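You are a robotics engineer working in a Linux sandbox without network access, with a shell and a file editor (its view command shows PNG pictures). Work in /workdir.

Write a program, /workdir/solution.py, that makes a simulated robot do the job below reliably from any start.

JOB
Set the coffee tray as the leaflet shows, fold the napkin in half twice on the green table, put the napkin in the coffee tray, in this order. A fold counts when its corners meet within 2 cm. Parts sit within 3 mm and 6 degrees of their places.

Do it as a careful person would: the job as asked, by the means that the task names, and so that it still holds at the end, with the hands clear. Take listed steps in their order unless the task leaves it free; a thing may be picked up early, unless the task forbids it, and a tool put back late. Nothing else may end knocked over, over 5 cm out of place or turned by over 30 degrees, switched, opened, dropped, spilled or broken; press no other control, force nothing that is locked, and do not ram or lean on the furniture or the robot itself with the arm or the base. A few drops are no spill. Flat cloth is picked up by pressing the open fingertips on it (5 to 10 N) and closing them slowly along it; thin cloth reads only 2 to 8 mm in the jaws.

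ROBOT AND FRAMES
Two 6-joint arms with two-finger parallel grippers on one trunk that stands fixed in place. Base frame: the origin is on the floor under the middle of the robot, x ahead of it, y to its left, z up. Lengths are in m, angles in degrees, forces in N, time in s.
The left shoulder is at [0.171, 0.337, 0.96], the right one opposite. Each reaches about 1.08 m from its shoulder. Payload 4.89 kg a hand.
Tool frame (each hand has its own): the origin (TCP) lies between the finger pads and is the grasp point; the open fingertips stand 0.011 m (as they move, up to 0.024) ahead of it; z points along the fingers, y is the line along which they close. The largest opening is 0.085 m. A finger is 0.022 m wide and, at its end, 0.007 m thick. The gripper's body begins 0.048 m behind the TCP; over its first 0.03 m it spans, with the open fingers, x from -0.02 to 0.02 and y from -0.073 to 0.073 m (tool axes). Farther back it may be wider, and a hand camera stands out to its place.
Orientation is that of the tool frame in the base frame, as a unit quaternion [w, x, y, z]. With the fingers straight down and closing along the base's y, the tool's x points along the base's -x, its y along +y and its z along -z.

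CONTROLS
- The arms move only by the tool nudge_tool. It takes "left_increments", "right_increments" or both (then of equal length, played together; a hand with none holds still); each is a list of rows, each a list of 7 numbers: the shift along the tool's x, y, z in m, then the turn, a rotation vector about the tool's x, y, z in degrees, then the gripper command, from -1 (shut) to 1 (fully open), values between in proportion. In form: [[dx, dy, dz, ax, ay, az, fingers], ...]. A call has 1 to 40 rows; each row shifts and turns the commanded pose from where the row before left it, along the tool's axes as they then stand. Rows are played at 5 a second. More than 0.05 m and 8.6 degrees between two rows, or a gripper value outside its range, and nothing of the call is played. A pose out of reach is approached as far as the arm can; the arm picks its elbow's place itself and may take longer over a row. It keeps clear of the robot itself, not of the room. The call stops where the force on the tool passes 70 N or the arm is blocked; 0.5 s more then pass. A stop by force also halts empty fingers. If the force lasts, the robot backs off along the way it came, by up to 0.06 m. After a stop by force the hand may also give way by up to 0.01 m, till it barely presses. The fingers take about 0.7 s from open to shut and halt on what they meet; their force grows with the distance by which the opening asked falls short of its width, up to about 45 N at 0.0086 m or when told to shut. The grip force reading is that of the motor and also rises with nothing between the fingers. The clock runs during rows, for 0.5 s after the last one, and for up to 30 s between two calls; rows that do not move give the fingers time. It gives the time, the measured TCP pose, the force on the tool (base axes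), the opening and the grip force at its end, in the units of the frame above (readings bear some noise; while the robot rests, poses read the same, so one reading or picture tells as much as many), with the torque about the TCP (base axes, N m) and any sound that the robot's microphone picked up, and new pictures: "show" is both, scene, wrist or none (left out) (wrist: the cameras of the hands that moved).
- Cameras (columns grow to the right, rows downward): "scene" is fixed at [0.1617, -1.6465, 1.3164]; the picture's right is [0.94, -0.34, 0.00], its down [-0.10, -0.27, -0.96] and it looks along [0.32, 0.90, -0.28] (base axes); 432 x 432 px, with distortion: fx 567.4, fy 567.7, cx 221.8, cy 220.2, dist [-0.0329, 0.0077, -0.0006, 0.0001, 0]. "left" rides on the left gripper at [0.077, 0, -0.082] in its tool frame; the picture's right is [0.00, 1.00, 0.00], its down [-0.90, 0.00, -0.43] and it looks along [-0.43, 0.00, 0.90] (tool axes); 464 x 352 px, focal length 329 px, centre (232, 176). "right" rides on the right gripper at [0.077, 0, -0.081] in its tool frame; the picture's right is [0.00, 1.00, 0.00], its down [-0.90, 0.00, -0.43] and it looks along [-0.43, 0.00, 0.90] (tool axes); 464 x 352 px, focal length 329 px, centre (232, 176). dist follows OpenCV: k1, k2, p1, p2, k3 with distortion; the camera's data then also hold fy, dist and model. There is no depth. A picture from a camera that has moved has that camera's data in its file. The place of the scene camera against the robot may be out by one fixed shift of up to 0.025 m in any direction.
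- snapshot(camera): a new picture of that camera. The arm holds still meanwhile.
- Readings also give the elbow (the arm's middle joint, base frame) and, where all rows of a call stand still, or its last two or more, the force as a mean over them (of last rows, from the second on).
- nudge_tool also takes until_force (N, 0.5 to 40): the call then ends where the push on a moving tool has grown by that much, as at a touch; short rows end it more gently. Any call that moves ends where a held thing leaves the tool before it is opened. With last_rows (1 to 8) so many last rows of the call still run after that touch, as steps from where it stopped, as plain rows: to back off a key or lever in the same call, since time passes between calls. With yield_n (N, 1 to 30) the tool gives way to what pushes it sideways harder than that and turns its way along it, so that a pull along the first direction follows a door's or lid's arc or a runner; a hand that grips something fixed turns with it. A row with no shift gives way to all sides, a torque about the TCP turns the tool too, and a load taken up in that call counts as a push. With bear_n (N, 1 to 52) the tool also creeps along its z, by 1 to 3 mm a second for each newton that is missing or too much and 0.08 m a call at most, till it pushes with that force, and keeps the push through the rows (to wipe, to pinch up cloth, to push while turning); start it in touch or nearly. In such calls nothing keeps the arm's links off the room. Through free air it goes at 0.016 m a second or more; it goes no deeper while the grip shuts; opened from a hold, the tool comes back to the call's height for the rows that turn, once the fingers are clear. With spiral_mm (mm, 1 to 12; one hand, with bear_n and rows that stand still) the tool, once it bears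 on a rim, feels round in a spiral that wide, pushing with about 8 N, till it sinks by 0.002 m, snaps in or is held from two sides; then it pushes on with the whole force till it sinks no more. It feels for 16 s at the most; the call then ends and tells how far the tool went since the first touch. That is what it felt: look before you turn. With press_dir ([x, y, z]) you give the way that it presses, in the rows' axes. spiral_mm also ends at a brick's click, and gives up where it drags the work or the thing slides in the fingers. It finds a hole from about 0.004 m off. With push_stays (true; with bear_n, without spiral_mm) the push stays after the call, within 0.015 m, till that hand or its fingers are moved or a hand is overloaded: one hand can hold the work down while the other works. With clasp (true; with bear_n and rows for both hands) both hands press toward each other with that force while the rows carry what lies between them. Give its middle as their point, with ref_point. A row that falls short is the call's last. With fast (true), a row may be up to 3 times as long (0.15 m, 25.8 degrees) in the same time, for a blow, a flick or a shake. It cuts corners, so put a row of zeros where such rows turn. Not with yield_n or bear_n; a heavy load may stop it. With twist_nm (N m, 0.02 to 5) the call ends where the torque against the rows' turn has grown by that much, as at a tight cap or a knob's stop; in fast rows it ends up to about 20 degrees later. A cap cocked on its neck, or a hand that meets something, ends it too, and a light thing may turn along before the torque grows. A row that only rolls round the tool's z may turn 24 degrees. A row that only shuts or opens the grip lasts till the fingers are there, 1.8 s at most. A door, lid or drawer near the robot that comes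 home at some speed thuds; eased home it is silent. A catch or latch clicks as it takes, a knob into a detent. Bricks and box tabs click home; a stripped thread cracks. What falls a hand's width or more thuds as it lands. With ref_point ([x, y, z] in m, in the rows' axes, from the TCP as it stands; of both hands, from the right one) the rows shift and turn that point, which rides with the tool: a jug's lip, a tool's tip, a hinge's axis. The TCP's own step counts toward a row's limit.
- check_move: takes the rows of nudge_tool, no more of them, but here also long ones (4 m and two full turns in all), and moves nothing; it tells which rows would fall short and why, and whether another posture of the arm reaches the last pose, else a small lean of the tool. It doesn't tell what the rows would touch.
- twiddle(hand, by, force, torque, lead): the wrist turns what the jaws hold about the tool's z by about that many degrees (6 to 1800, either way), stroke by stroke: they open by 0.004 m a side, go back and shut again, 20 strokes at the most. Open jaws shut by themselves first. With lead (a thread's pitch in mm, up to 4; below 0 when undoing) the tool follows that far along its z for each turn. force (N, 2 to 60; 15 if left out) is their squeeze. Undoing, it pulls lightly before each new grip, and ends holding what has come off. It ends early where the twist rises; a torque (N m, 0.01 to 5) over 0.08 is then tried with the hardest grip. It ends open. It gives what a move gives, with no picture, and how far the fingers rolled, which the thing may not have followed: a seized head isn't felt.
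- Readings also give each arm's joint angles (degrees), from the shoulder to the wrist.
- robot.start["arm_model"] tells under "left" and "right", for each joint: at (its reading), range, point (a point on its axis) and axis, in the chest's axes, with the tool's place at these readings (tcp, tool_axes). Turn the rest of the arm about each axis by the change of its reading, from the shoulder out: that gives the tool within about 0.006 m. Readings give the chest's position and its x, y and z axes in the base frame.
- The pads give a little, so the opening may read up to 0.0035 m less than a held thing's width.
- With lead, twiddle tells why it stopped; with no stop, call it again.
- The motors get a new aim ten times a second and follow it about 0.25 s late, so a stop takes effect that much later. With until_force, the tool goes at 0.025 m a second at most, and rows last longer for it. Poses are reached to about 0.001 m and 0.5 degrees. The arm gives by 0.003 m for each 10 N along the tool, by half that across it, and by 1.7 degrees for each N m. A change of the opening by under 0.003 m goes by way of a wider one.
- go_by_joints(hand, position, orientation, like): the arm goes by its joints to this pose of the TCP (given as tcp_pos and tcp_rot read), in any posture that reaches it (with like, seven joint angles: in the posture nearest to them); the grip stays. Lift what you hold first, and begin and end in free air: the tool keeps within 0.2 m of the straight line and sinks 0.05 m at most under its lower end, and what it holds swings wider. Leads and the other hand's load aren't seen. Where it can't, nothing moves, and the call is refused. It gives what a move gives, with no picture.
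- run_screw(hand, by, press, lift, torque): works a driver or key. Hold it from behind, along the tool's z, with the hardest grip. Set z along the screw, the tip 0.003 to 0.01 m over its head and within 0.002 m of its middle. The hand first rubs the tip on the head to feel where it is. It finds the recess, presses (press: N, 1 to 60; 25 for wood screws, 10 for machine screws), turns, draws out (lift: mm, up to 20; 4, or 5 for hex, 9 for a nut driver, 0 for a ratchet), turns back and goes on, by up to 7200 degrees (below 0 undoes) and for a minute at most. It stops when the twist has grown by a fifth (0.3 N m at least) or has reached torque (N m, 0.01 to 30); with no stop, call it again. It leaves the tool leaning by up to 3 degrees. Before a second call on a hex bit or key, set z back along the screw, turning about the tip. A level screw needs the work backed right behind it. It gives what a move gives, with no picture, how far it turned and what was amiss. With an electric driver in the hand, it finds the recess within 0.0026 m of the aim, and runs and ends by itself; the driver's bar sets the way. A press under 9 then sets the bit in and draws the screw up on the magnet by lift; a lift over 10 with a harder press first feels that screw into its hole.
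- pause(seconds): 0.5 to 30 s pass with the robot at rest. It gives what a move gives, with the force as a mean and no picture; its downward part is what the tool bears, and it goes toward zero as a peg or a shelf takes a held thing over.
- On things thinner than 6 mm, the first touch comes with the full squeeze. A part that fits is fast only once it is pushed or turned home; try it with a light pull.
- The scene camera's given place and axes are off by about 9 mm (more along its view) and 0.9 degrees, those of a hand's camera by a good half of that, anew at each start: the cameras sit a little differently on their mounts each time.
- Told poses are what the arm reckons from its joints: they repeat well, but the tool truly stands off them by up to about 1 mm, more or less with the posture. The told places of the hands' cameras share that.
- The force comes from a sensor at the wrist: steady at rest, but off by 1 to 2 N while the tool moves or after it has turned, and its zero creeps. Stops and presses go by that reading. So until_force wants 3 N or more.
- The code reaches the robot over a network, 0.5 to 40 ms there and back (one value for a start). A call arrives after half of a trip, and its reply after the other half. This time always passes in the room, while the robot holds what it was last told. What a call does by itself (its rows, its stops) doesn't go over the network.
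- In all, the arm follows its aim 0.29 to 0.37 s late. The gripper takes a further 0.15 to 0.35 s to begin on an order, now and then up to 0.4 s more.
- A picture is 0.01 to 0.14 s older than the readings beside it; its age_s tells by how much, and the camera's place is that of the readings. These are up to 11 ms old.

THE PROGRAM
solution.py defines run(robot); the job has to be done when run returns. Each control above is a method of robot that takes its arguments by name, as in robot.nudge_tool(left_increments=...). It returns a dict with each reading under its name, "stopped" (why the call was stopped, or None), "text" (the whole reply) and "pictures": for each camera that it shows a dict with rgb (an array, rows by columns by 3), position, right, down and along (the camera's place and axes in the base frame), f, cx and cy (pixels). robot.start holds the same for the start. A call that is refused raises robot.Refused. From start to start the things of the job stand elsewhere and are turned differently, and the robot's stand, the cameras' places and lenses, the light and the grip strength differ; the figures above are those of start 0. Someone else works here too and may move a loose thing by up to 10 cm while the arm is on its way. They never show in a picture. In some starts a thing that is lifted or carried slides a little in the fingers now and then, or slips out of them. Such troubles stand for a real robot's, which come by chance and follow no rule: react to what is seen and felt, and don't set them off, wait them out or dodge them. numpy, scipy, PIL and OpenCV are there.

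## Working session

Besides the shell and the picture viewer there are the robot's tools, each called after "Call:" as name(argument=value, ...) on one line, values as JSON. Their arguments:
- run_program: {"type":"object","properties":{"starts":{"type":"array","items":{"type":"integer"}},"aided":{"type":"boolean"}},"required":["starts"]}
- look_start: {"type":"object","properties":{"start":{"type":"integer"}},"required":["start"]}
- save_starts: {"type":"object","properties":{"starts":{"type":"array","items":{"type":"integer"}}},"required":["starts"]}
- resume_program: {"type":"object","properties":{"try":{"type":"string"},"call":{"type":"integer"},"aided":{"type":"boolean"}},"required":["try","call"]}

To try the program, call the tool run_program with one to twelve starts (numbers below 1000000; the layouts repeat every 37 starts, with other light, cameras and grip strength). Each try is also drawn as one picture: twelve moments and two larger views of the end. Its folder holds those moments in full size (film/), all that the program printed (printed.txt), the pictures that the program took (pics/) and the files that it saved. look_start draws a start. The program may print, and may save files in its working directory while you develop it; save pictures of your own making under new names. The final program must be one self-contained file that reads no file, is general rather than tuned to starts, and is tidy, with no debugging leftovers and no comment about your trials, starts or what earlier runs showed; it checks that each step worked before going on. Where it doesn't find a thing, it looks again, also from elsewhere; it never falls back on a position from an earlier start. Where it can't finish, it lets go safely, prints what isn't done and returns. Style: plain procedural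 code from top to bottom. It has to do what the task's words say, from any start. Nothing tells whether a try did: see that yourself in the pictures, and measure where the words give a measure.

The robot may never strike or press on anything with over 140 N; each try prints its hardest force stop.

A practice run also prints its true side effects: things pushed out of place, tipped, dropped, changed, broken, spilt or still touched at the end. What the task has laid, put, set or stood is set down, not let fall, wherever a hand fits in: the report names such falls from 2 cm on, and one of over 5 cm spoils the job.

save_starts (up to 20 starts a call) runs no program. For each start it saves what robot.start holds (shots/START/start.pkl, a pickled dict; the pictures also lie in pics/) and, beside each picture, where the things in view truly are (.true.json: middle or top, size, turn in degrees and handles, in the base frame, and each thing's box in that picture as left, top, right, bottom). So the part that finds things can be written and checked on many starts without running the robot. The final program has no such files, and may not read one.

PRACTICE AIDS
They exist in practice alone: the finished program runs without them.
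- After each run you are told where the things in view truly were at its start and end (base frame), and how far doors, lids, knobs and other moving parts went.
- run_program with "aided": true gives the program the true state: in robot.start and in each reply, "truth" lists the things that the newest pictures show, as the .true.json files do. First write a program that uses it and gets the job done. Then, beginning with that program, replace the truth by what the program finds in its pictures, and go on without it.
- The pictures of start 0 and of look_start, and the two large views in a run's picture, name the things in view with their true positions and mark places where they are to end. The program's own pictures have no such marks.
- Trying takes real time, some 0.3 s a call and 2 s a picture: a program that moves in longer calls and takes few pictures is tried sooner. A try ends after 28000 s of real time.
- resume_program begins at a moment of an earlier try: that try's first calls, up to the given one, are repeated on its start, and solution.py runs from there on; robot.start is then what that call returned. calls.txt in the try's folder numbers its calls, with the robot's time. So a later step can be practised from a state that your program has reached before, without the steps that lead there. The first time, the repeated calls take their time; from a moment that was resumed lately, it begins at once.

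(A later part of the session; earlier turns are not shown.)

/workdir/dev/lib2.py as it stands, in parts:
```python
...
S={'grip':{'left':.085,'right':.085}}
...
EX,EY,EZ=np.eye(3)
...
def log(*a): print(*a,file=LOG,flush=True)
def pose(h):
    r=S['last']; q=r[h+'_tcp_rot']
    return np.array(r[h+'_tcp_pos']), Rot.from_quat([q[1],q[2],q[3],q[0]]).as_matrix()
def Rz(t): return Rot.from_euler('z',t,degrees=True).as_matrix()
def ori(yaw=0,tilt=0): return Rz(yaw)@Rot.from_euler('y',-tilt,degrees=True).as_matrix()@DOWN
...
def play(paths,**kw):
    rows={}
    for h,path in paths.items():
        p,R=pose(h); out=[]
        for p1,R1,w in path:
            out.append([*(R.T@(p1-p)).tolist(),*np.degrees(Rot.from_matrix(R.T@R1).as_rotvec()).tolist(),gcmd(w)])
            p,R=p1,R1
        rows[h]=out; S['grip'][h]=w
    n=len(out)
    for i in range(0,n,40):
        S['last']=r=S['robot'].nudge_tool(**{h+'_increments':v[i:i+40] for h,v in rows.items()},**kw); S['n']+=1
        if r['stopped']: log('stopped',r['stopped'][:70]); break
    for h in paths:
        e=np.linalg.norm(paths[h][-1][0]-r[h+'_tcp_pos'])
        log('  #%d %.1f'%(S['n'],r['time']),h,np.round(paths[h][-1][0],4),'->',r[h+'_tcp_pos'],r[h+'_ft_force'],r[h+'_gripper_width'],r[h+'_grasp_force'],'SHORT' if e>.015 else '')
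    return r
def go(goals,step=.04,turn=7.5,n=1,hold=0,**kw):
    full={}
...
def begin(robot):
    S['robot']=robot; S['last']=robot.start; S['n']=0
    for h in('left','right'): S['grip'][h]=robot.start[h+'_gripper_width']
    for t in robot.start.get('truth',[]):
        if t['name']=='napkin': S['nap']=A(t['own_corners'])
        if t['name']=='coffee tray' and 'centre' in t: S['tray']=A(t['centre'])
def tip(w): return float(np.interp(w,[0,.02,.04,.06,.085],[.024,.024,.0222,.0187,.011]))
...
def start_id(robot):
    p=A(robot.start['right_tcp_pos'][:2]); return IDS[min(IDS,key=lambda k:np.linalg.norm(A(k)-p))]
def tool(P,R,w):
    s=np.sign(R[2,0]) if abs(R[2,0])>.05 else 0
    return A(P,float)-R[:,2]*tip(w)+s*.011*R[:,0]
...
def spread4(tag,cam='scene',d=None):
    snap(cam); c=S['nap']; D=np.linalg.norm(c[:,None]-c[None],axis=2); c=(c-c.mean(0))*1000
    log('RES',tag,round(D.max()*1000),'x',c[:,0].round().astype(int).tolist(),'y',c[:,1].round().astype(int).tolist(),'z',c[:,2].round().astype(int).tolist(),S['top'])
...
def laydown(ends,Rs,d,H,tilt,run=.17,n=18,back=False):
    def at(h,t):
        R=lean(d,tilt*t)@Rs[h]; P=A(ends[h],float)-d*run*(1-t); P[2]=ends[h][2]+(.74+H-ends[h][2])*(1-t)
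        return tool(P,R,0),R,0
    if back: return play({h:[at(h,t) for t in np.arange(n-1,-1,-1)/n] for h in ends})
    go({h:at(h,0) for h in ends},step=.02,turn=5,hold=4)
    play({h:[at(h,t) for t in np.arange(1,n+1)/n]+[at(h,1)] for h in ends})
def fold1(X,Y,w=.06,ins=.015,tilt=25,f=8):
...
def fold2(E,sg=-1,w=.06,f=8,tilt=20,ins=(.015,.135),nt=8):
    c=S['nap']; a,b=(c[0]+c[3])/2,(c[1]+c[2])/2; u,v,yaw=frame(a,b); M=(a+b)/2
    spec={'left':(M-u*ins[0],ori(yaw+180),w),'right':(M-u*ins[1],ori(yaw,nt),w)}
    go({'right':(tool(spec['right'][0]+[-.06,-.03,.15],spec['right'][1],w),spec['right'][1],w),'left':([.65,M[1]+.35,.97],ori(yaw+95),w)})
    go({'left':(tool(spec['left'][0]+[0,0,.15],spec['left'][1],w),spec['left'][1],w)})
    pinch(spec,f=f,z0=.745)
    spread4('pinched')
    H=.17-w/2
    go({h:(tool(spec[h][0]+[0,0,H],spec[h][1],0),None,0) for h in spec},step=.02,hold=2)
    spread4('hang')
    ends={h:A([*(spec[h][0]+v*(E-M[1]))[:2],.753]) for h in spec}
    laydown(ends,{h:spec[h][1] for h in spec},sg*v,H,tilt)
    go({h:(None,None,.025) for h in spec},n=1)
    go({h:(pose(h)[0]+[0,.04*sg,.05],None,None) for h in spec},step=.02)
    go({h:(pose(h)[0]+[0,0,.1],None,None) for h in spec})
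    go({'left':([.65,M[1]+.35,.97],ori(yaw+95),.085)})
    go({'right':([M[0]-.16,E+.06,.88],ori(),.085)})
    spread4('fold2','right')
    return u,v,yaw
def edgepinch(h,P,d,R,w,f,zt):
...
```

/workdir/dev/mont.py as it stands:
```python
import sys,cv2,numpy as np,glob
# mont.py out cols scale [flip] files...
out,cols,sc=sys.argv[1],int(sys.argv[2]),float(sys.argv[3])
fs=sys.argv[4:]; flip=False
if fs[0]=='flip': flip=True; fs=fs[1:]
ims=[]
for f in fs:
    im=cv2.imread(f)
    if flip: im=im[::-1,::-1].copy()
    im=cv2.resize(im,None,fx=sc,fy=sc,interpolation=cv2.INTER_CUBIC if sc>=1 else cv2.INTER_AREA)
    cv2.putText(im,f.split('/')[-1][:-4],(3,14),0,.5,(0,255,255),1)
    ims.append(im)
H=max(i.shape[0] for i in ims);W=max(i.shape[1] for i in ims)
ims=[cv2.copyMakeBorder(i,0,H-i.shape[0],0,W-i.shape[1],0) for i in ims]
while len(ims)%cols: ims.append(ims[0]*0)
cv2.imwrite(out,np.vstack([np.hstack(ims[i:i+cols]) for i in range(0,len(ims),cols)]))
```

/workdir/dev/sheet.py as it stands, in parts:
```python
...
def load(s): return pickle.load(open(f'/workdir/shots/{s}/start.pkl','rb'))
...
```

View /workdir/dev/m.png

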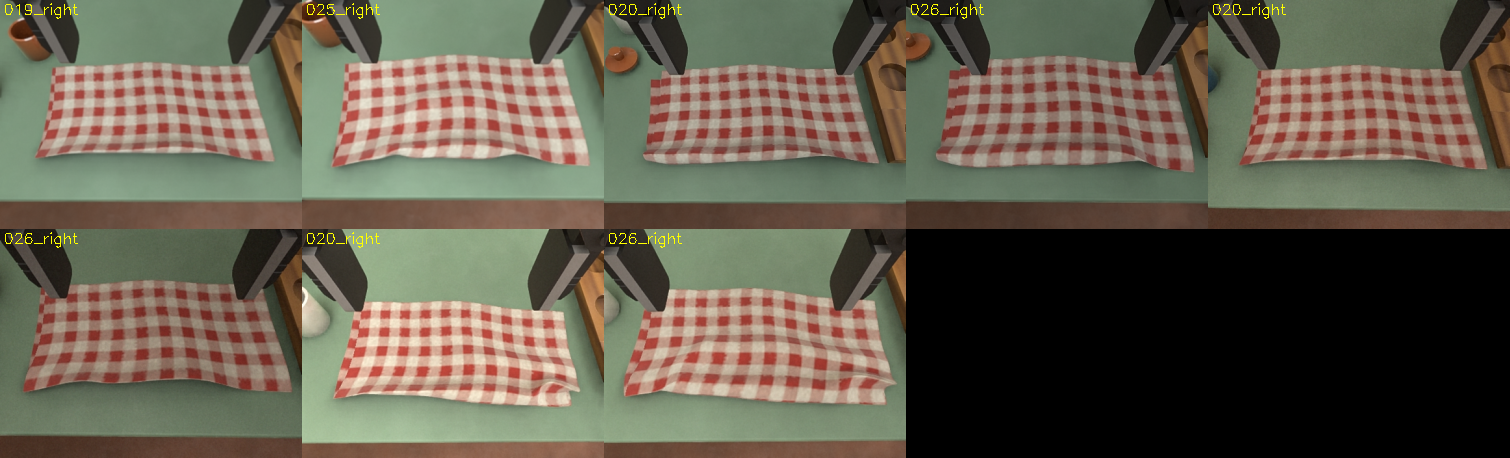

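```bash
cd /workdir; python3 - <<'EOF'
s=open('dev/lib2.py').read()
s=s.replace("""'SHORT' if e>.015 else '')
    return r""","""'SHORT' if e>.015 else '')
        if e>.03 and not r['stopped'] and 'bear_n' not in kw: raise RuntimeError('short')
    return r""")
s=s.replace("nt=8):","nt=28):").replace("ori(yaw+180),w),'right'","ori(yaw),w),'right'")
s=s.replace("""    go({'right':(tool(spec['right'][0]+[-.06,-.03,.15],spec['right'][1],w),spec['right'][1],w),'left':([.65,M[1]+.35,.97],ori(yaw+95),w)})
""","""    go({'right':(tool(spec['right'][0]+[-.05,0,.15],spec['right'][1],w),spec['right'][1],w)})
""").replace("go({'left':([.65,M[1]+.35,.97],ori(yaw+95),.085)})","go({'left':([.6,M[1]+.35,.97],ori(),.085)})")
s+='''
def jog(h,P,d,dist,R,zt,f=3):
    go({h:(tool([*P[:2],zt+.05],R,0),R,0)},hold=1)
    go({h:(tool([*P[:2],zt+.002],R,0),R,0)},step=.015,hold=1)
    go({h:(None,None,None)},n=4,bear_n=f)
    go({h:(pose(h)[0]+d*dist,None,None)},step=.005,hold=1,bear_n=f)
    go({h:(pose(h)[0]-d*.012+EZ*.004,None,None)},step=.006)
    go({h:(pose(h)[0]+EZ*.05,None,None)},step=.02)
def run(robot):
    begin(robot)
    try: main(robot)
    except Exception as e:
        import traceback; log('RES ERR',repr(e),traceback.format_exc().splitlines()[-5:])
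'''
open('dev/lib2.py','w').write(s)
EOF
cat dev/lib2.py > solution.py; cat >> solution.py <<'EOF'
def main(robot):
    s=start_id(robot); tr=S['tray']; front=tr[0]-.175; h='right'
    jy,mode={5:(0,'edge'),11:(0,'corner'),4:(90,'edge'),17:(90,'corner')}[s]
    Y=S['nap'][:,1].mean(); X=front+.055
    fold1(X,Y)
    E=max(tr[1]+.143+.12,-.03)
    u,v,yaw=fold2(E)
    go({h:([.6,-.25,.95],ori(),.085)})
    c=S['nap']; K=c.mean(0); a=c@v
    P=K-u*.008+v*(a.max()-K@v+.025)
    jog('left',P,-v,.025+a.max()-a.min()-(.007 if jy==0 else .011),ori(yaw+jy),.74)
    spread4('jog v')
    c=S['nap']; K=c.mean(0); a=c@u
    P=K-v*.008+u*(a.max()-K@u+.025)
    jog('left',P,-u,.025+a.max()-a.min()-(.007 if jy==0 else .011),ori(yaw+90-jy),.74)
    go({'left':([.6,Y+.35,.97],ori(),.085)})
    go({h:([K[0]-.16,K[1]-.08,.88],ori(),.085)})
    spread4('jog u','right')
    K=S['nap'].mean(0); T=tr+[.031,-.031,0]
    if mode=='edge': d=-v; P=K-u*.078-v*.1; R=ori(yaw); w=.06; L=.1
    else: d=-(u+v)/2**.5; P=K+d*.15; R=ori(yaw-45); w=.065; L=.15
    C=K-(u+v)*.074
    edgepinch(h,P,d,R,w,8,.744)
    spread4('gripped')
    H=L+.035
    go({h:(tool([*(P-d*L*.6)[:2],.74+H],R,0),R,0)},step=.015)
    go({h:(tool([*(P-d*L*.6)[:2],.86+H],R,0),R,0)},step=.025,hold=2)
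    spread4('hang2')
    Q=Rz(-yaw); R=Q@R; d=Q@d; E=T+Q@(P-C); E[2]=.753
    go({h:(tool([*(E-d*L*1.1)[:2],.86+H],R,0),R,0)},step=.025,hold=2)
    laydown({h:E},{h:R},d,H+.01,0,run=L*1.1)
    spread4('laid')
    q=pose(h)[0]
    play({h:[(q+d*ww/2+EZ*(tip(ww)-.024),R,ww) for ww in np.linspace(0,w*.8,9)]})
    go({h:(pose(h)[0]+EZ*.06,None,None)},step=.02)
    go({h:([T[0]-.08,T[1],.9],ori(),.085)})
    spread4('tray','right')
EOF
```

```text
(no output)
```

Call:
run_program(starts=[5,11,4,17], aided=true)

```text
start 5: the program ran to its end; ended at 144 s after 70 calls; force stops 0; side effects: none; picture: runs/014_start5/film.png
truly, at the start (base frame, m): coffee beaker middle [0.716, 0.305, 0.768], turned 140.0 degrees; coffee beaker middle [0.683, 0.422, 0.768], turned 45.0 degrees; coffee beaker middle [0.925, 0.299, 0.768], turned -42.0 degrees; sugar pot middle [0.803, 0.244, 0.763], turned 65.0 degrees; sugar pot lid middle [0.844, 0.389, 0.755], turned -82.0 degrees; milk carafe middle [0.691, 0.541, 0.783], turned 127.0 degrees; napkin middle [0.805, 0.057, 0.74], its own corners [[0.657, 0.222, 0.741], [0.641, -0.08, 0.741], [0.944, -0.101, 0.741], [0.959, 0.201, 0.741]], 100% lying open; green table top [0.935, 0.03, 0.74], turned -90.0 degrees; coffee tray top [0.791, -0.311, 0.746], turned -90.0 degrees; coffee tray middle [0.76, -0.28, 0.749], turned -90.0 degrees
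truly, at the end (base frame, m): coffee beaker middle [0.716, 0.305, 0.768], turned 140.0 degrees; coffee beaker middle [0.683, 0.422, 0.768], turned 45.0 degrees; coffee beaker middle [0.925, 0.299, 0.768], turned -42.0 degrees; sugar pot middle [0.803, 0.244, 0.763], turned 65.0 degrees; sugar pot lid middle [0.844, 0.389, 0.755], turned -82.0 degrees; milk carafe middle [0.691, 0.541, 0.783], turned 127.0 degrees; napkin middle [0.763, -0.283, 0.755], its own corners [[0.843, -0.22, 0.747], [0.827, -0.219, 0.747], [0.845, -0.267, 0.75], [0.839, -0.217, 0.747]], 27% lying open; green table top [0.935, 0.03, 0.74], turned -90.0 degrees; coffee tray top [0.791, -0.311, 0.746], turned -90.0 degrees; coffee tray middle [0.76, -0.28, 0.749], turned -90.0 degrees

start 11: the program ran to its end; ended at 144 s after 71 calls; force stops 0; side effects: none; picture: runs/014_start11/film.png
truly, at the start (base frame, m): coffee beaker middle [0.64, 0.257, 0.768], turned 98.0 degrees; coffee beaker middle [0.613, 0.377, 0.768], turned 143.0 degrees; coffee beaker middle [0.704, 0.511, 0.768], turned -69.0 degrees; sugar pot middle [0.798, 0.389, 0.763], turned -154.0 degrees; sugar pot lid middle [0.809, 0.523, 0.755], turned -113.0 degrees; milk carafe middle [0.743, 0.266, 0.783], turned 41.0 degrees; napkin middle [0.746, 0.03, 0.74], its own corners [[0.585, 0.182, 0.741], [0.594, -0.12, 0.741], [0.897, -0.116, 0.741], [0.888, 0.186, 0.741]], 100% lying open; green table top [0.935, 0.03, 0.74], turned -90.0 degrees; coffee tray top [0.791, -0.311, 0.746], turned -90.0 degrees; coffee tray middle [0.76, -0.28, 0.749], turned -90.0 degrees
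truly, at the end (base frame, m): coffee beaker middle [0.64, 0.257, 0.768], turned 98.0 degrees; coffee beaker middle [0.613, 0.377, 0.768], turned 143.0 degrees; coffee beaker middle [0.704, 0.511, 0.768], turned -69.0 degrees; sugar pot middle [0.798, 0.389, 0.763], turned -154.0 degrees; sugar pot lid middle [0.809, 0.523, 0.755], turned -113.0 degrees; milk carafe middle [0.743, 0.266, 0.783], turned 41.0 degrees; napkin middle [0.79, -0.317, 0.757], its own corners [[0.852, -0.235, 0.748], [0.842, -0.242, 0.747], [0.808, -0.263, 0.747], [0.874, -0.263, 0.75]], 25% lying open; green table top [0.935, 0.03, 0.74], turned -90.0 degrees; coffee tray top [0.791, -0.311, 0.746], turned -90.0 degrees; coffee tray middle [0.76, -0.28, 0.749], turned -90.0 degrees

start 4: the program ran to its end; ended at 156 s after 71 calls; force stops 0; side effects: none; picture: runs/014_start4/film.png
truly, at the start (base frame, m): coffee beaker middle [0.879, 0.397, 0.768], turned 55.0 degrees; coffee beaker middle [0.665, 0.362, 0.768], turned -83.0 degrees; coffee beaker middle [0.697, 0.251, 0.768], turned -93.0 degrees; sugar pot middle [0.786, 0.253, 0.763], turned 154.0 degrees; sugar pot lid middle [0.724, 0.571, 0.755], turned 120.0 degrees; milk carafe middle [0.725, 0.436, 0.783], turned -12.0 degrees; napkin middle [0.768, 0.038, 0.74], its own corners [[0.599, 0.182, 0.741], [0.624, -0.12, 0.741], [0.927, -0.1, 0.741], [0.902, 0.201, 0.741]], 100% lying open; coffee tray top [0.791, -0.311, 0.746], turned -90.0 degrees; coffee tray middle [0.76, -0.28, 0.749], turned -90.0 degrees
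truly, at the end (base frame, m): coffee beaker middle [0.879, 0.397, 0.768], turned 55.0 degrees; coffee beaker middle [0.665, 0.362, 0.768], turned -83.0 degrees; coffee beaker middle [0.697, 0.251, 0.768], turned -93.0 degrees; sugar pot middle [0.786, 0.253, 0.763], turned 154.0 degrees; sugar pot lid middle [0.724, 0.571, 0.755], turned 120.0 degrees; milk carafe middle [0.725, 0.436, 0.783], turned -12.0 degrees; napkin middle [0.776, -0.285, 0.76], its own corners [[0.731, -0.229, 0.747], [0.762, -0.269, 0.748], [0.801, -0.25, 0.747], [0.822, -0.209, 0.769]], 25% lying open; green table top [0.935, 0.03, 0.74], turned -90.0 degrees; coffee tray top [0.791, -0.311, 0.746], turned -90.0 degrees; coffee tray middle [0.76, -0.28, 0.749], turned -90.0 degrees

start 17: the program ran to its end; ended at 141 s after 68 calls; force stops 0; side effects: none; picture: runs/014_start17/film.png
truly, at the start (base frame, m): coffee beaker middle [0.673, 0.361, 0.768], turned 173.0 degrees; coffee beaker middle [0.914, 0.311, 0.768], turned -24.0 degrees; coffee beaker middle [0.779, 0.413, 0.768], turned 6.0 degrees; sugar pot middle [0.791, 0.557, 0.763], turned -179.0 degrees; sugar pot lid middle [0.697, 0.588, 0.755], turned -37.0 degrees; milk carafe middle [0.781, 0.331, 0.783], turned 75.0 degrees; napkin middle [0.787, 0.087, 0.74], its own corners [[0.627, 0.241, 0.741], [0.633, -0.061, 0.741], [0.937, -0.061, 0.741], [0.931, 0.241, 0.741]], 100% lying open; green table top [0.935, 0.08, 0.74], turned -90.0 degrees; coffee tray top [0.791, -0.261, 0.746], turned -90.0 degrees; coffee tray middle [0.76, -0.23, 0.749], turned -90.0 degrees
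truly, at the end (base frame, m): coffee beaker middle [0.673, 0.361, 0.768], turned 173.0 degrees; coffee beaker middle [0.914, 0.311, 0.768], turned -24.0 degrees; coffee beaker middle [0.779, 0.413, 0.768], turned 6.0 degrees; sugar pot middle [0.791, 0.557, 0.763], turned -179.0 degrees; sugar pot lid middle [0.697, 0.588, 0.755], turned -37.0 degrees; milk carafe middle [0.781, 0.331, 0.783], turned 75.0 degrees; napkin middle [0.763, -0.274, 0.757], its own corners [[0.822, -0.182, 0.748], [0.827, -0.195, 0.747], [0.797, -0.308, 0.747], [0.835, -0.203, 0.753]], 25% lying open; green table top [0.935, 0.08, 0.74], turned -90.0 degrees; coffee tray top [0.791, -0.261, 0.746], turned -90.0 degrees; coffee tray middle [0.76, -0.23, 0.749], turned -90.0 degrees
```

```bash
cd /workdir; for s in 5 4 11 17; do echo == $s; grep -e RES -e stop -e SHORT runs/014_start$s/log.txt | cut -c1-140 | head -16; done; python3 dev/mont.py dev/m.png 4 0.8 flip $(for k in 3 2 1; do for s in 5 4 11 17; do ls runs/014_start$s/pics/*right.png | grep -v 000_ | tail -$k | head -1; done; done)
```

```text
== 5
RES fold1 [-1. -6.  1.] [ 3. -5.  0.]
RES pinched 261 x [1, -1, 5, -5] y [131, -125, -130, 123] z [0, 0, 0, 1] 0.766
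stopped stopped in row 3 (right hand): the held thing left the tool; the comma
  #25 64.1 left [0.7535 0.0625 0.9052] -> [0.7542, 0.0631, 0.7857] [0.9, 0.7, -1.3] 0.0028 26.4 SHORT
  #25 64.1 right [0.632  0.06   0.9076] -> [0.6371, 0.0595, 0.7876] [0.8, 0.6, -1.4] 0.0 21.3 SHORT
RES hang 223 x [2, -3, 3, -3] y [114, -108, -106, 100] z [0, 0, 0, 1] 0.784
RES fold2 21 x [7, -9, 4, -4] y [10, 6, -10, -6] z [0, -1, -1, 2] 0.787
RES jog v 22 x [8, -9, 3, -3] y [7, 7, -11, -5] z [0, 0, 0, 2] 0.787
RES jog u 20 x [5, -6, 0, 1] y [7, 8, -11, -5] z [-1, -1, -1, 2] 0.787
RES width 0.0044
RES gripped 20 x [4, -9, 1, 2] y [8, 6, -11, -2] z [-1, -1, -1, 2] 0.783
RES hang2 28 x [0, -7, 2, 6] y [-7, 2, -8, 13] z [-9, -11, 11, 10] 1.012
RES laid 51 x [5, -11, 7, 1] y [11, 12, -36, 12] z [-1, -1, 3, 0] 0.783
RES tray 51 x [5, -11, 7, 1] y [11, 12, -36, 14] z [-1, -1, 2, -1] 0.782
== 4
RES fold1 [ 2. -6.  1.] [ 4. -7.  0.]
RES pinched 257 x [-2, -1, 5, -2] y [134, -120, -122, 108] z [-1, -1, 0, 0] 0.781
RES hang 34 x [2, 0, -3, 0] y [16, -13, -15, 13] z [-7, -6, 3, 12] 0.906
RES fold2 41 x [9, -14, -1, 4] y [20, -14, -8, 3] z [0, 0, 0, 1] 0.779
RES jog v 44 x [10, -16, 2, 6] y [20, -15, -7, 2] z [-1, -1, -1, 2] 0.778
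RES jog u 41 x [6, -14, 3, 5] y [21, -15, -7, 1] z [-1, -1, -1, 3] 0.778
RES width 0.0059
RES gripped 39 x [3, -12, 8, 0] y [21, -15, -8, 1] z [-1, -1, -1, 3] 0.78
RES hang2 94 x [-46, -23, 41, 28] y [3, -14, -11, 21] z [-23, -16, 9, 32] 1.012
RES laid 98 x [-49, -16, 23, 43] y [9, -29, -12, 33] z [-6, -6, -6, 17] 0.806
RES tray 96 x [-48, -17, 22, 43] y [10, -30, -11, 30] z [-6, -5, -6, 16] 0.8
== 11
RES fold1 [ 0. -7.  1.] [ 0. -5.  0.]
RES pinched 259 x [4, 0, -2, -1] y [133, -124, -126, 118] z [0, 0, 0, 1] 0.765
RES hang 49 x [10, -4, -16, 8] y [17, -6, -24, 14] z [-6, -6, -2, 13] 0.901
RES fold2 27 x [11, -7, -12, 8] y [9, 5, -6, -7] z [-1, 0, -1, 1] 0.755
RES jog v 26 x [12, -8, -12, 8] y [6, 5, -3, -7] z [-1, 0, -1, 2] 0.755
RES jog u 21 x [9, -6, -9, 8] y [7, 5, -4, -7] z [-1, 1, -1, 2] 0.755
RES width 0.0031
RES gripped 21 x [8, -6, -9, 8] y [8, 5, -5, -7] z [-1, 1, -1, 2] 0.767
RES hang2 43 x [-1, -4, -19, 23] y [5, 4, -8, -1] z [-8, -4, 6, 4] 1.069
RES laid 68 x [7, -3, -36, 32] y [15, 8, -13, -11] z [0, -1, -1, 2] 0.786
RES tray 66 x [8, -2, -36, 30] y [16, 9, -12, -12] z [0, -1, -1, 2] 0.787
== 17
RES fold1 [-3. -6.  1.] [ 2. -6.  0.]
RES pinched 257 x [4, 0, -2, -1] y [131, -124, -126, 118] z [0, 0, 0, 1] 0.764
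RES hang 25 x [8, -4, -11, 6] y [4, -6, -6, 7] z [-8, -6, 0, 12] 0.901
RES fold2 23 x [6, -8, 0, 1] y [10, 6, -12, -3] z [-1, -1, -1, 2] 0.759
RES jog v 17 x [6, -9, 0, 2] y [7, 3, -9, -3] z [-1, -1, -1, 2] 0.758
RES jog u 17 x [5, -7, -2, 2] y [7, 4, -9, -3] z [-1, -2, -2, 4] 0.758
RES width 0.0043
RES gripped 17 x [5, -7, -1, 3] y [7, 4, -9, -4] z [-1, -1, -1, 3] 0.769
RES hang2 55 x [-1, 4, -3, -2] y [17, -1, -35, 20] z [-6, -10, 8, 7] 1.073
RES laid 118 x [5, 12, -20, 2] y [32, 18, -83, 32] z [0, -1, 0, 2] 0.781
RES tray 128 x [2, 7, -23, 15] y [40, 27, -86, 19] z [-1, -2, -2, 4] 0.792
```

View /workdir/dev/m.png

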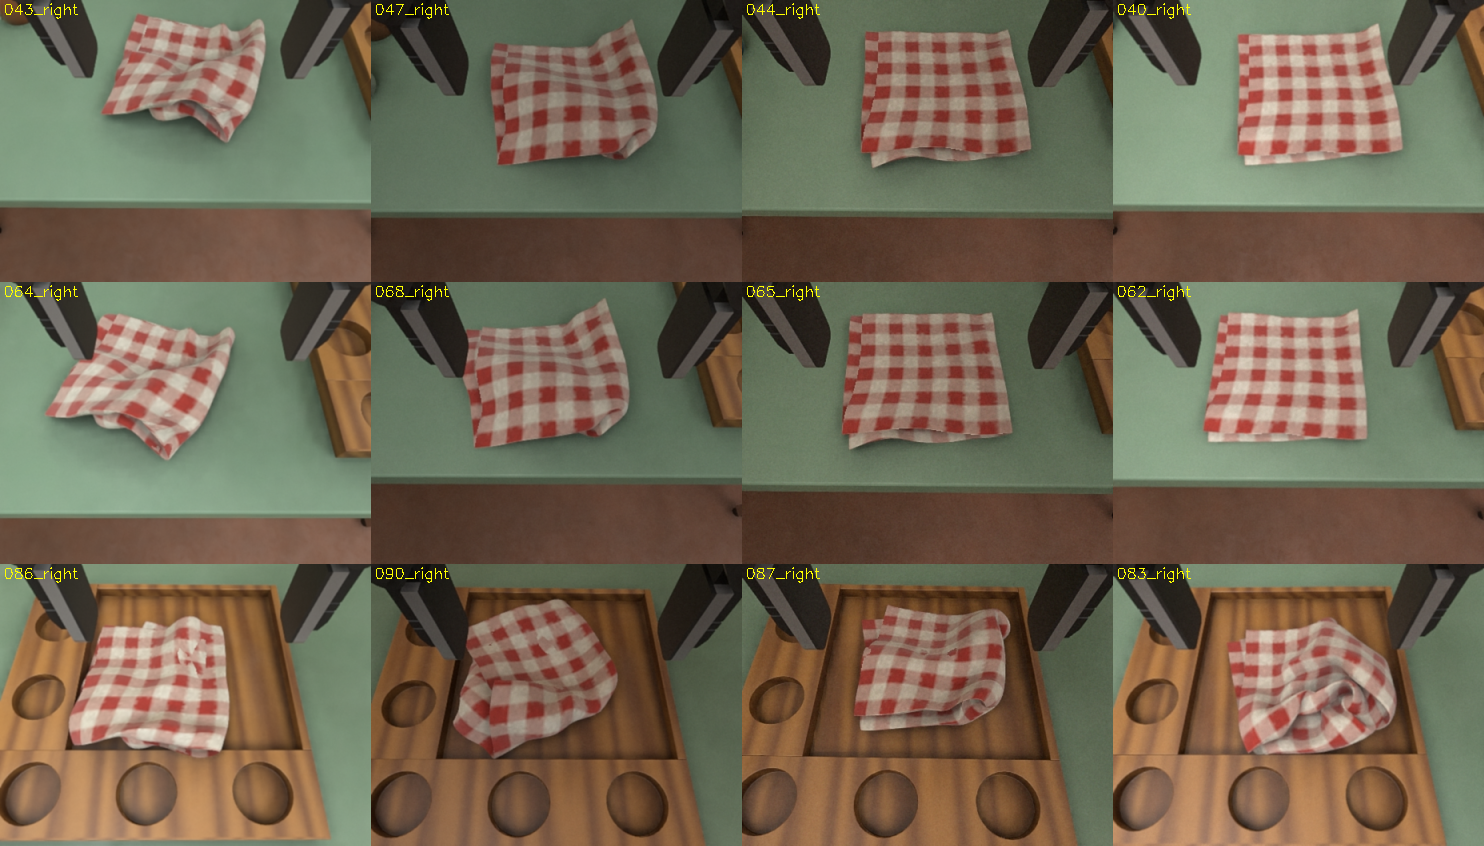

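```bash
cd /workdir; for s in 17 11; do echo == $s; grep -A22 -B1 'RES fold2' runs/014_start$s/log.txt | cut -c1-135 | grep -v '0.95 \|0.97\]' ; done; python3 - <<'EOF'
import json,collections
c=collections.Counter()
for s in range(37):
    t=[t for t in json.load(open(f'/workdir/shots/{s}/pics/000_scene.true.json'))['things'] if t['name']=='coffee tray' and 'centre' in t]
    if t: c[tuple(t[0]['centre'][:2])]+=1
print(sorted(c.items()))
EOF
```

```text
== 17
   napkin right [[0.768, 0.162, 0.741], [0.754, 0.158, 0.741], [0.762, 0.14, 0.741], [0.763, 0.149, 0.744]] 0.759 0.29
RES fold2 23 x [6, -8, 0, 1] y [10, 6, -12, -3] z [-1, -1, -1, 2] 0.759
  #33 77.4 right [ 0.6  -0.25  0.95] -> [0.6, -0.2504, 0.9505] [-0.2, 0.2, -0.2] 0.0851 0.1 
  #34 80.8 left [0.7531 0.1867 0.814 ] -> [0.7518, 0.1866, 0.8139] [0.8, -1.0, 0.7] 0.0 30.1 
  #35 82.4 left [0.7531 0.1867 0.766 ] -> [0.7533, 0.1864, 0.7658] [1.2, -1.5, 0.4] 0.0 30.2 
  #36 83.9 left [0.7533 0.1864 0.7658] -> [0.7532, 0.1869, 0.7649] [0.5, -1.7, 3.4] 0.0 29.4 
  #37 86.3 left [0.7539 0.151  0.7649] -> [0.7541, 0.1512, 0.7652] [0.5, -1.0, 1.2] 0.0 30.0 
  #38 87.5 left [0.7539 0.1632 0.7692] -> [0.7542, 0.1623, 0.7692] [0.8, -2.1, 0.1] 0.0 29.7 
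  #39 88.8 left [0.7542 0.1623 0.8192] -> [0.7548, 0.1628, 0.8188] [0.7, -1.2, 0.3] 0.0 30.1 
   napkin scene [[0.769, 0.146, 0.741], [0.754, 0.142, 0.741], [0.763, 0.13, 0.741], [0.765, 0.136, 0.744]] 0.758 0.27
RES jog v 17 x [6, -9, 0, 2] y [7, 3, -9, -3] z [-1, -1, -1, 2] 0.758
  #41 92.2 left [0.7943 0.1311 0.814 ] -> [0.7939, 0.1307, 0.8136] [-0.2, -0.1, -0.3] 0.0 30.2 
  #42 93.9 left [0.7943 0.1311 0.766 ] -> [0.7939, 0.1315, 0.7659] [-0.3, -0.2, -0.1] 0.0 30.1 
  #43 95.3 left [0.7939 0.1315 0.7659] -> [0.7939, 0.1315, 0.7649] [-0.9, 0.6, 4.4] 0.0 30.0 
  #44 97.3 left [0.7648 0.131  0.7649] -> [0.7656, 0.1315, 0.7651] [2.2, 0.2, 2.4] 0.0 29.9 
  #45 98.6 left [0.7776 0.1317 0.7691] -> [0.7769, 0.1313, 0.768] [-0.7, 0.6, -0.5] 0.0 29.9 
  #46 99.8 left [0.7769 0.1313 0.818 ] -> [0.7772, 0.1315, 0.8176] [0.0, 0.3, -0.3] 0.0 29.9 
  #48 105.6 right [0.6028 0.0585 0.88  ] -> [0.6014, 0.0589, 0.8791] [0.2, -0.1, 0.1] 0.0851 0.0 
   napkin right [[0.764, 0.146, 0.742], [0.752, 0.143, 0.741], [0.757, 0.13, 0.741], [0.761, 0.136, 0.747]] 0.758 0.27
RES jog u 17 x [5, -7, -2, 2] y [7, 4, -9, -3] z [-1, -2, -2, 4] 0.758
  #50 107.6 right [0.6318 0.0074 0.8172] -> [0.632, 0.0072, 0.8162] [1.2, 0.4, -0.1] 0.0648 0.0 
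  #51 109.2 right [0.6318 0.0074 0.7652] -> [0.6318, 0.0072, 0.7656] [1.1, 0.5, -0.3] 0.0648 0.1 
  #52 110.9 right [0.6318 0.0072 0.7656] -> [0.6321, 0.0077, 0.7583] [1.1, 1.0, 7.7] 0.0655 2.6 
== 11
   napkin right [[0.774, 0.114, 0.741], [0.756, 0.11, 0.742], [0.751, 0.099, 0.741], [0.771, 0.098, 0.743]] 0.755 0.28
RES fold2 27 x [11, -7, -12, 8] y [9, 5, -6, -7] z [-1, 0, -1, 1] 0.755
  #36 81.8 right [ 0.6  -0.25  0.95] -> [0.6009, -0.2509, 0.9485] [-0.2, 0.7, 0.0] 0.0852 0.1 
  #37 84.4 left [0.7546 0.1387 0.814 ] -> [0.7534, 0.1387, 0.8133] [0.5, 0.0, 0.0] 0.0 18.1 
  #38 86.0 left [0.7546 0.1387 0.766 ] -> [0.7544, 0.1385, 0.766] [0.2, -0.4, -0.3] 0.0 18.5 
  #39 87.5 left [0.7544 0.1385 0.766 ] -> [0.7551, 0.1388, 0.7636] [-1.0, -0.2, 4.3] 0.0 18.4 
  #40 89.7 left [0.7555 0.1048 0.7636] -> [0.7553, 0.1048, 0.7637] [-0.1, 2.6, 3.3] 0.0 18.9 
  #41 90.9 left [0.7551 0.1168 0.7677] -> [0.7554, 0.1164, 0.7665] [0.8, -0.5, -0.1] 0.0 18.2 
  #42 92.1 left [0.7554 0.1164 0.8165] -> [0.7553, 0.1164, 0.8167] [0.1, -0.2, -0.8] 0.0 18.3 
   napkin scene [[0.776, 0.103, 0.741], [0.756, 0.102, 0.742], [0.752, 0.094, 0.741], [0.772, 0.09, 0.744]] 0.755 0.3
RES jog v 26 x [12, -8, -12, 8] y [6, 5, -3, -7] z [-1, 0, -1, 2] 0.755
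  #44 95.4 left [0.8012 0.0897 0.814 ] -> [0.8012, 0.0892, 0.8145] [-0.7, -2.3, -1.3] 0.0 18.5 
  #45 97.0 left [0.8012 0.0897 0.766 ] -> [0.8014, 0.0897, 0.7662] [-1.0, -2.3, -0.8] 0.0 18.9 
  #46 98.4 left [0.8014 0.0897 0.7662] -> [0.8014, 0.0897, 0.7637] [-2.4, -2.0, 4.2] 0.0 18.5 
  #47 101.0 left [0.7593 0.0891 0.7637] -> [0.7596, 0.0897, 0.7637] [1.5, -2.0, 2.1] 0.0 18.3 
  #48 102.3 left [0.7716 0.0899 0.7677] -> [0.7709, 0.0895, 0.7659] [-1.2, -2.3, -1.0] 0.0 18.8 
  #50 106.7 left [0.6   0.383 0.97 ] -> [0.5985, 0.3825, 0.9688] [0.5, 0.1, -0.2] 0.0852 0.1 
  #51 108.8 right [0.604  0.0172 0.88  ] -> [0.6034, 0.0176, 0.8802] [0.2, -0.1, -0.1] 0.0852 0.1 
   napkin right [[0.764, 0.105, 0.741], [0.749, 0.103, 0.743], [0.746, 0.094, 0.741], [0.763, 0.091, 0.744]] 0.755 0.3
RES jog u 21 x [9, -6, -9, 8] y [7, 5, -4, -7] z [-1, 1, -1, 2] 0.755
  #53 110.8 right [ 0.6282 -0.0325  0.8172] -> [0.6283, -0.0329, 0.8171] [-0.6, 0.9, -0.8] 0.0648 0.1 
  #54 112.4 right [ 0.6282 -0.0325  0.7652] -> [0.628, -0.0321, 0.7652] [-1.0, 0.8, -0.5] 0.0648 0.0 
  #55 114.0 right [ 0.628  -0.0321  0.7652] -> [0.629, -0.0309, 0.758] [-1.0, 2.2, 6.8] 0.0665 2.5 
[((0.76, -0.43), 9), ((0.76, -0.38), 3), ((0.76, -0.33), 12), ((0.76, -0.28), 5), ((0.76, -0.23), 2), ((0.81, -0.38), 1), ((0.81, -0.33), 1), ((0.81, -0.28), 3), ((0.86, -0.28), 1)]
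```

```bash
cd /workdir; python3 - <<'EOF'
import json,numpy as np,glob
for s in range(37):
    T=sum([json.load(open(f))['things'] for f in glob.glob(f'/workdir/shots/{s}/pics/*.true.json')],[])
    t=[t for t in T if t['name']=='coffee tray' and 'centre' in t][0]['centre']
    c=np.array([t for t in T if t['name']=='napkin'][0]['own_corners']); d=c[2]+c[3]-c[0]-c[1]
    print(s,t[:2],c.mean(0)[:2].round(2),round(np.degrees(np.arctan2(d[1],d[0]))),end=' | ' if s%3<2 else '\n')
EOF
python3 - <<'EOF'
s=open('/workdir/dev/lib2.py').read()
s=s.replace("ins=(.015,.135),nt=28","ins=(.015,.125),nt=30")
s=s.replace("def run(robot):",'''def vjog(h,K,e,R,depths,zt,w=.03,tag='vjog'):
    # K corner, e unit push direction; the V's apex is w/2 behind the finger's front edge
    at=lambda dep,z: tool([*(K+e*(dep+w/2-.011))[:2],z],R,w)
    go({h:(at(-.025,zt+.06),R,w)},hold=1)
    go({h:(at(-.025,zt+.001),R,w)},step=.015,hold=1)
    go({h:(None,None,None)},n=3,bear_n=3)
    z=pose(h)[0][2]-tip(w)-.0007
    for dep in depths:
        go({h:(at(dep,z),R,w)},step=.006,hold=2)
        go({h:(at(-.02,z+.001),R,w)},step=.008,hold=1)
        spread4(tag+' %d'%(dep*1000))
    go({h:(at(-.02,zt+.08),R,w)},step=.03)
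def run(robot):''')
open('/workdir/dev/lib2.py','w').write(s)
EOF
cat dev/lib2.py > solution.py; cat >> solution.py <<'EOF'
def main(robot):
    s=start_id(robot); tr=S['tray']; front=tr[0]-.175; h='right'
    tilt,side,off={5:(20,'ends',.07),11:(20,'ends',.05),4:(35,'ends',.07),17:(35,'open',.06),6:(35,'ends',.05),27:(20,'open',.06)}[s]
    Y=S['nap'][:,1].mean(); X=front+.055
    fold1(X,Y)
    E=max(tr[1]+.143+.12,-.03)
    u,v,yaw=fold2(E,tilt=tilt)
    K=S['nap'].mean(0); e=-(u+v)/2**.5
    P=K-(u+v)*.125; R=ori(yaw+45,20)
    go({h:(tool([*P[:2],.8],R,0),R,0)}); go({h:(tool([*P[:2],.7425],R,0),R,0)},step=.015,hold=2)
    vjog('left',K,e,ori(yaw+45),[.005,.018,.03],.74)
    go({'left':([.6,Y+.35,.97],ori(),.085)})
    go({h:(pose(h)[0]+EZ*.05,None,None)},step=.02)
    go({h:([K[0]-.16,K[1]-.08,.88],ori(),.085)})
    spread4('jogged','right')
    K=S['nap'].mean(0); T=tr+[.031,-.031,0]; C=K-(u+v)*.074; w=.06
    if side=='ends': d=v; P=K-u*off-v*.04; R=ori(yaw-180); Q=Rz(180-yaw)
    else: d=u; P=K-v*off-u*.04; R=ori(yaw-90); Q=Rz(-90-yaw)
    if side=='ends':
        go({h:(None,ori(-90),None)}); R1=ori(-90)
    L=.112
    edgepinch(h,P,d,R,w,8,.744)
    spread4('gripped')
    H=L+.035
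    go({h:(tool([*(P-d*L*.6)[:2],.74+H],R,0),R,0)},step=.015)
    go({h:(tool([*(P-d*L*.6)[:2],1.0],R,0),R,0)},step=.025,hold=2)
    if side=='ends': go({h:(None,ori(-90),None)},turn=6)
    R=Q@R; d=Q@d; E=T+Q@(P-C)+d*.005; E[2]=.753
    go({h:(tool([*(E-d*L*1.15)[:2],1.0],R,0),R,0)},step=.025,turn=6,hold=3)
    spread4('hang2')
    go({h:(tool([*(E-d*L*1.15)[:2],.746+L+.012],R,0),R,0)},step=.02)
    play({h:[(tool([*(E-d*L*1.15*(1-np.sin(a)))[:2],E[2]+(L+.005)*np.cos(a)],R,0),R,0) for a in np.radians(np.linspace(4,90,20))]})
    spread4('laid','right')
    q=tool(E,R,0)
    play({h:[(q+d*ww/2+EZ*(tip(ww)-.024),R,ww) for ww in np.linspace(0,w*.8,9)]})
    go({h:(pose(h)[0]+EZ*.06,None,None)},step=.02)
    go({h:([T[0]-.08,T[1],.9],ori(0 if side=='ends' else -90),.085)})
    go({h:(None,ori(),None)})
    spread4('tray','right')
EOF
```

```text
0 [0.76, -0.38] [ 0.83 -0.04] 9 | 1 [0.81, -0.38] [ 0.82 -0.05] 4 | 2 [0.81, -0.28] [0.8  0.04] 1
3 [0.76, -0.43] [ 0.82 -0.11] 2 | 4 [0.76, -0.28] [0.76 0.04] 4 | 5 [0.76, -0.28] [0.8  0.06] -4
6 [0.76, -0.33] [ 0.75 -0.02] 0 | 7 [0.81, -0.33] [ 0.83 -0.02] 0 | 8 [0.81, -0.28] [0.82 0.04] -1
9 [0.76, -0.33] [0.78 0.01] 2 | 10 [0.76, -0.43] [ 0.78 -0.09] 2 | 11 [0.76, -0.28] [0.74 0.03] 1
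12 [0.76, -0.38] [ 0.76 -0.06] 0 | 13 [0.86, -0.28] [0.91 0.06] -3 | 14 [0.76, -0.43] [ 0.77 -0.1 ] 1
15 [0.76, -0.33] [0.76 0.02] 0 | 16 [0.76, -0.43] [ 0.76 -0.09] -9 | 17 [0.76, -0.23] [0.78 0.09] 0
18 [0.76, -0.33] [ 0.77 -0.01] 3 | 19 [0.76, -0.43] [ 0.81 -0.12] 1 | 20 [0.76, -0.28] [0.78 0.03] 1
21 [0.76, -0.28] [0.81 0.06] 8 | 22 [0.76, -0.33] [ 0.84 -0.  ] -5 | 23 [0.76, -0.33] [0.78 0.01] 2
24 [0.76, -0.43] [ 0.76 -0.1 ] 3 | 25 [0.76, -0.43] [ 0.78 -0.11] 0 | 26 [0.76, -0.43] [ 0.78 -0.11] 1
27 [0.76, -0.33] [0.75 0.02] 3 | 28 [0.76, -0.33] [ 0.8 -0. ] -1 | 29 [0.81, -0.28] [0.81 0.06] 3
30 [0.76, -0.38] [ 0.76 -0.06] 2 | 31 [0.76, -0.23] [0.81 0.1 ] -3 | 32 [0.76, -0.43] [ 0.78 -0.11] 3
33 [0.76, -0.33] [ 0.77 -0.01] 4 | 34 [0.76, -0.33] [ 0.8  -0.01] 3 | 35 [0.76, -0.33] [0.83 0.03] 7
36 [0.76, -0.33] [ 0.8 -0. ] 4 | 
```

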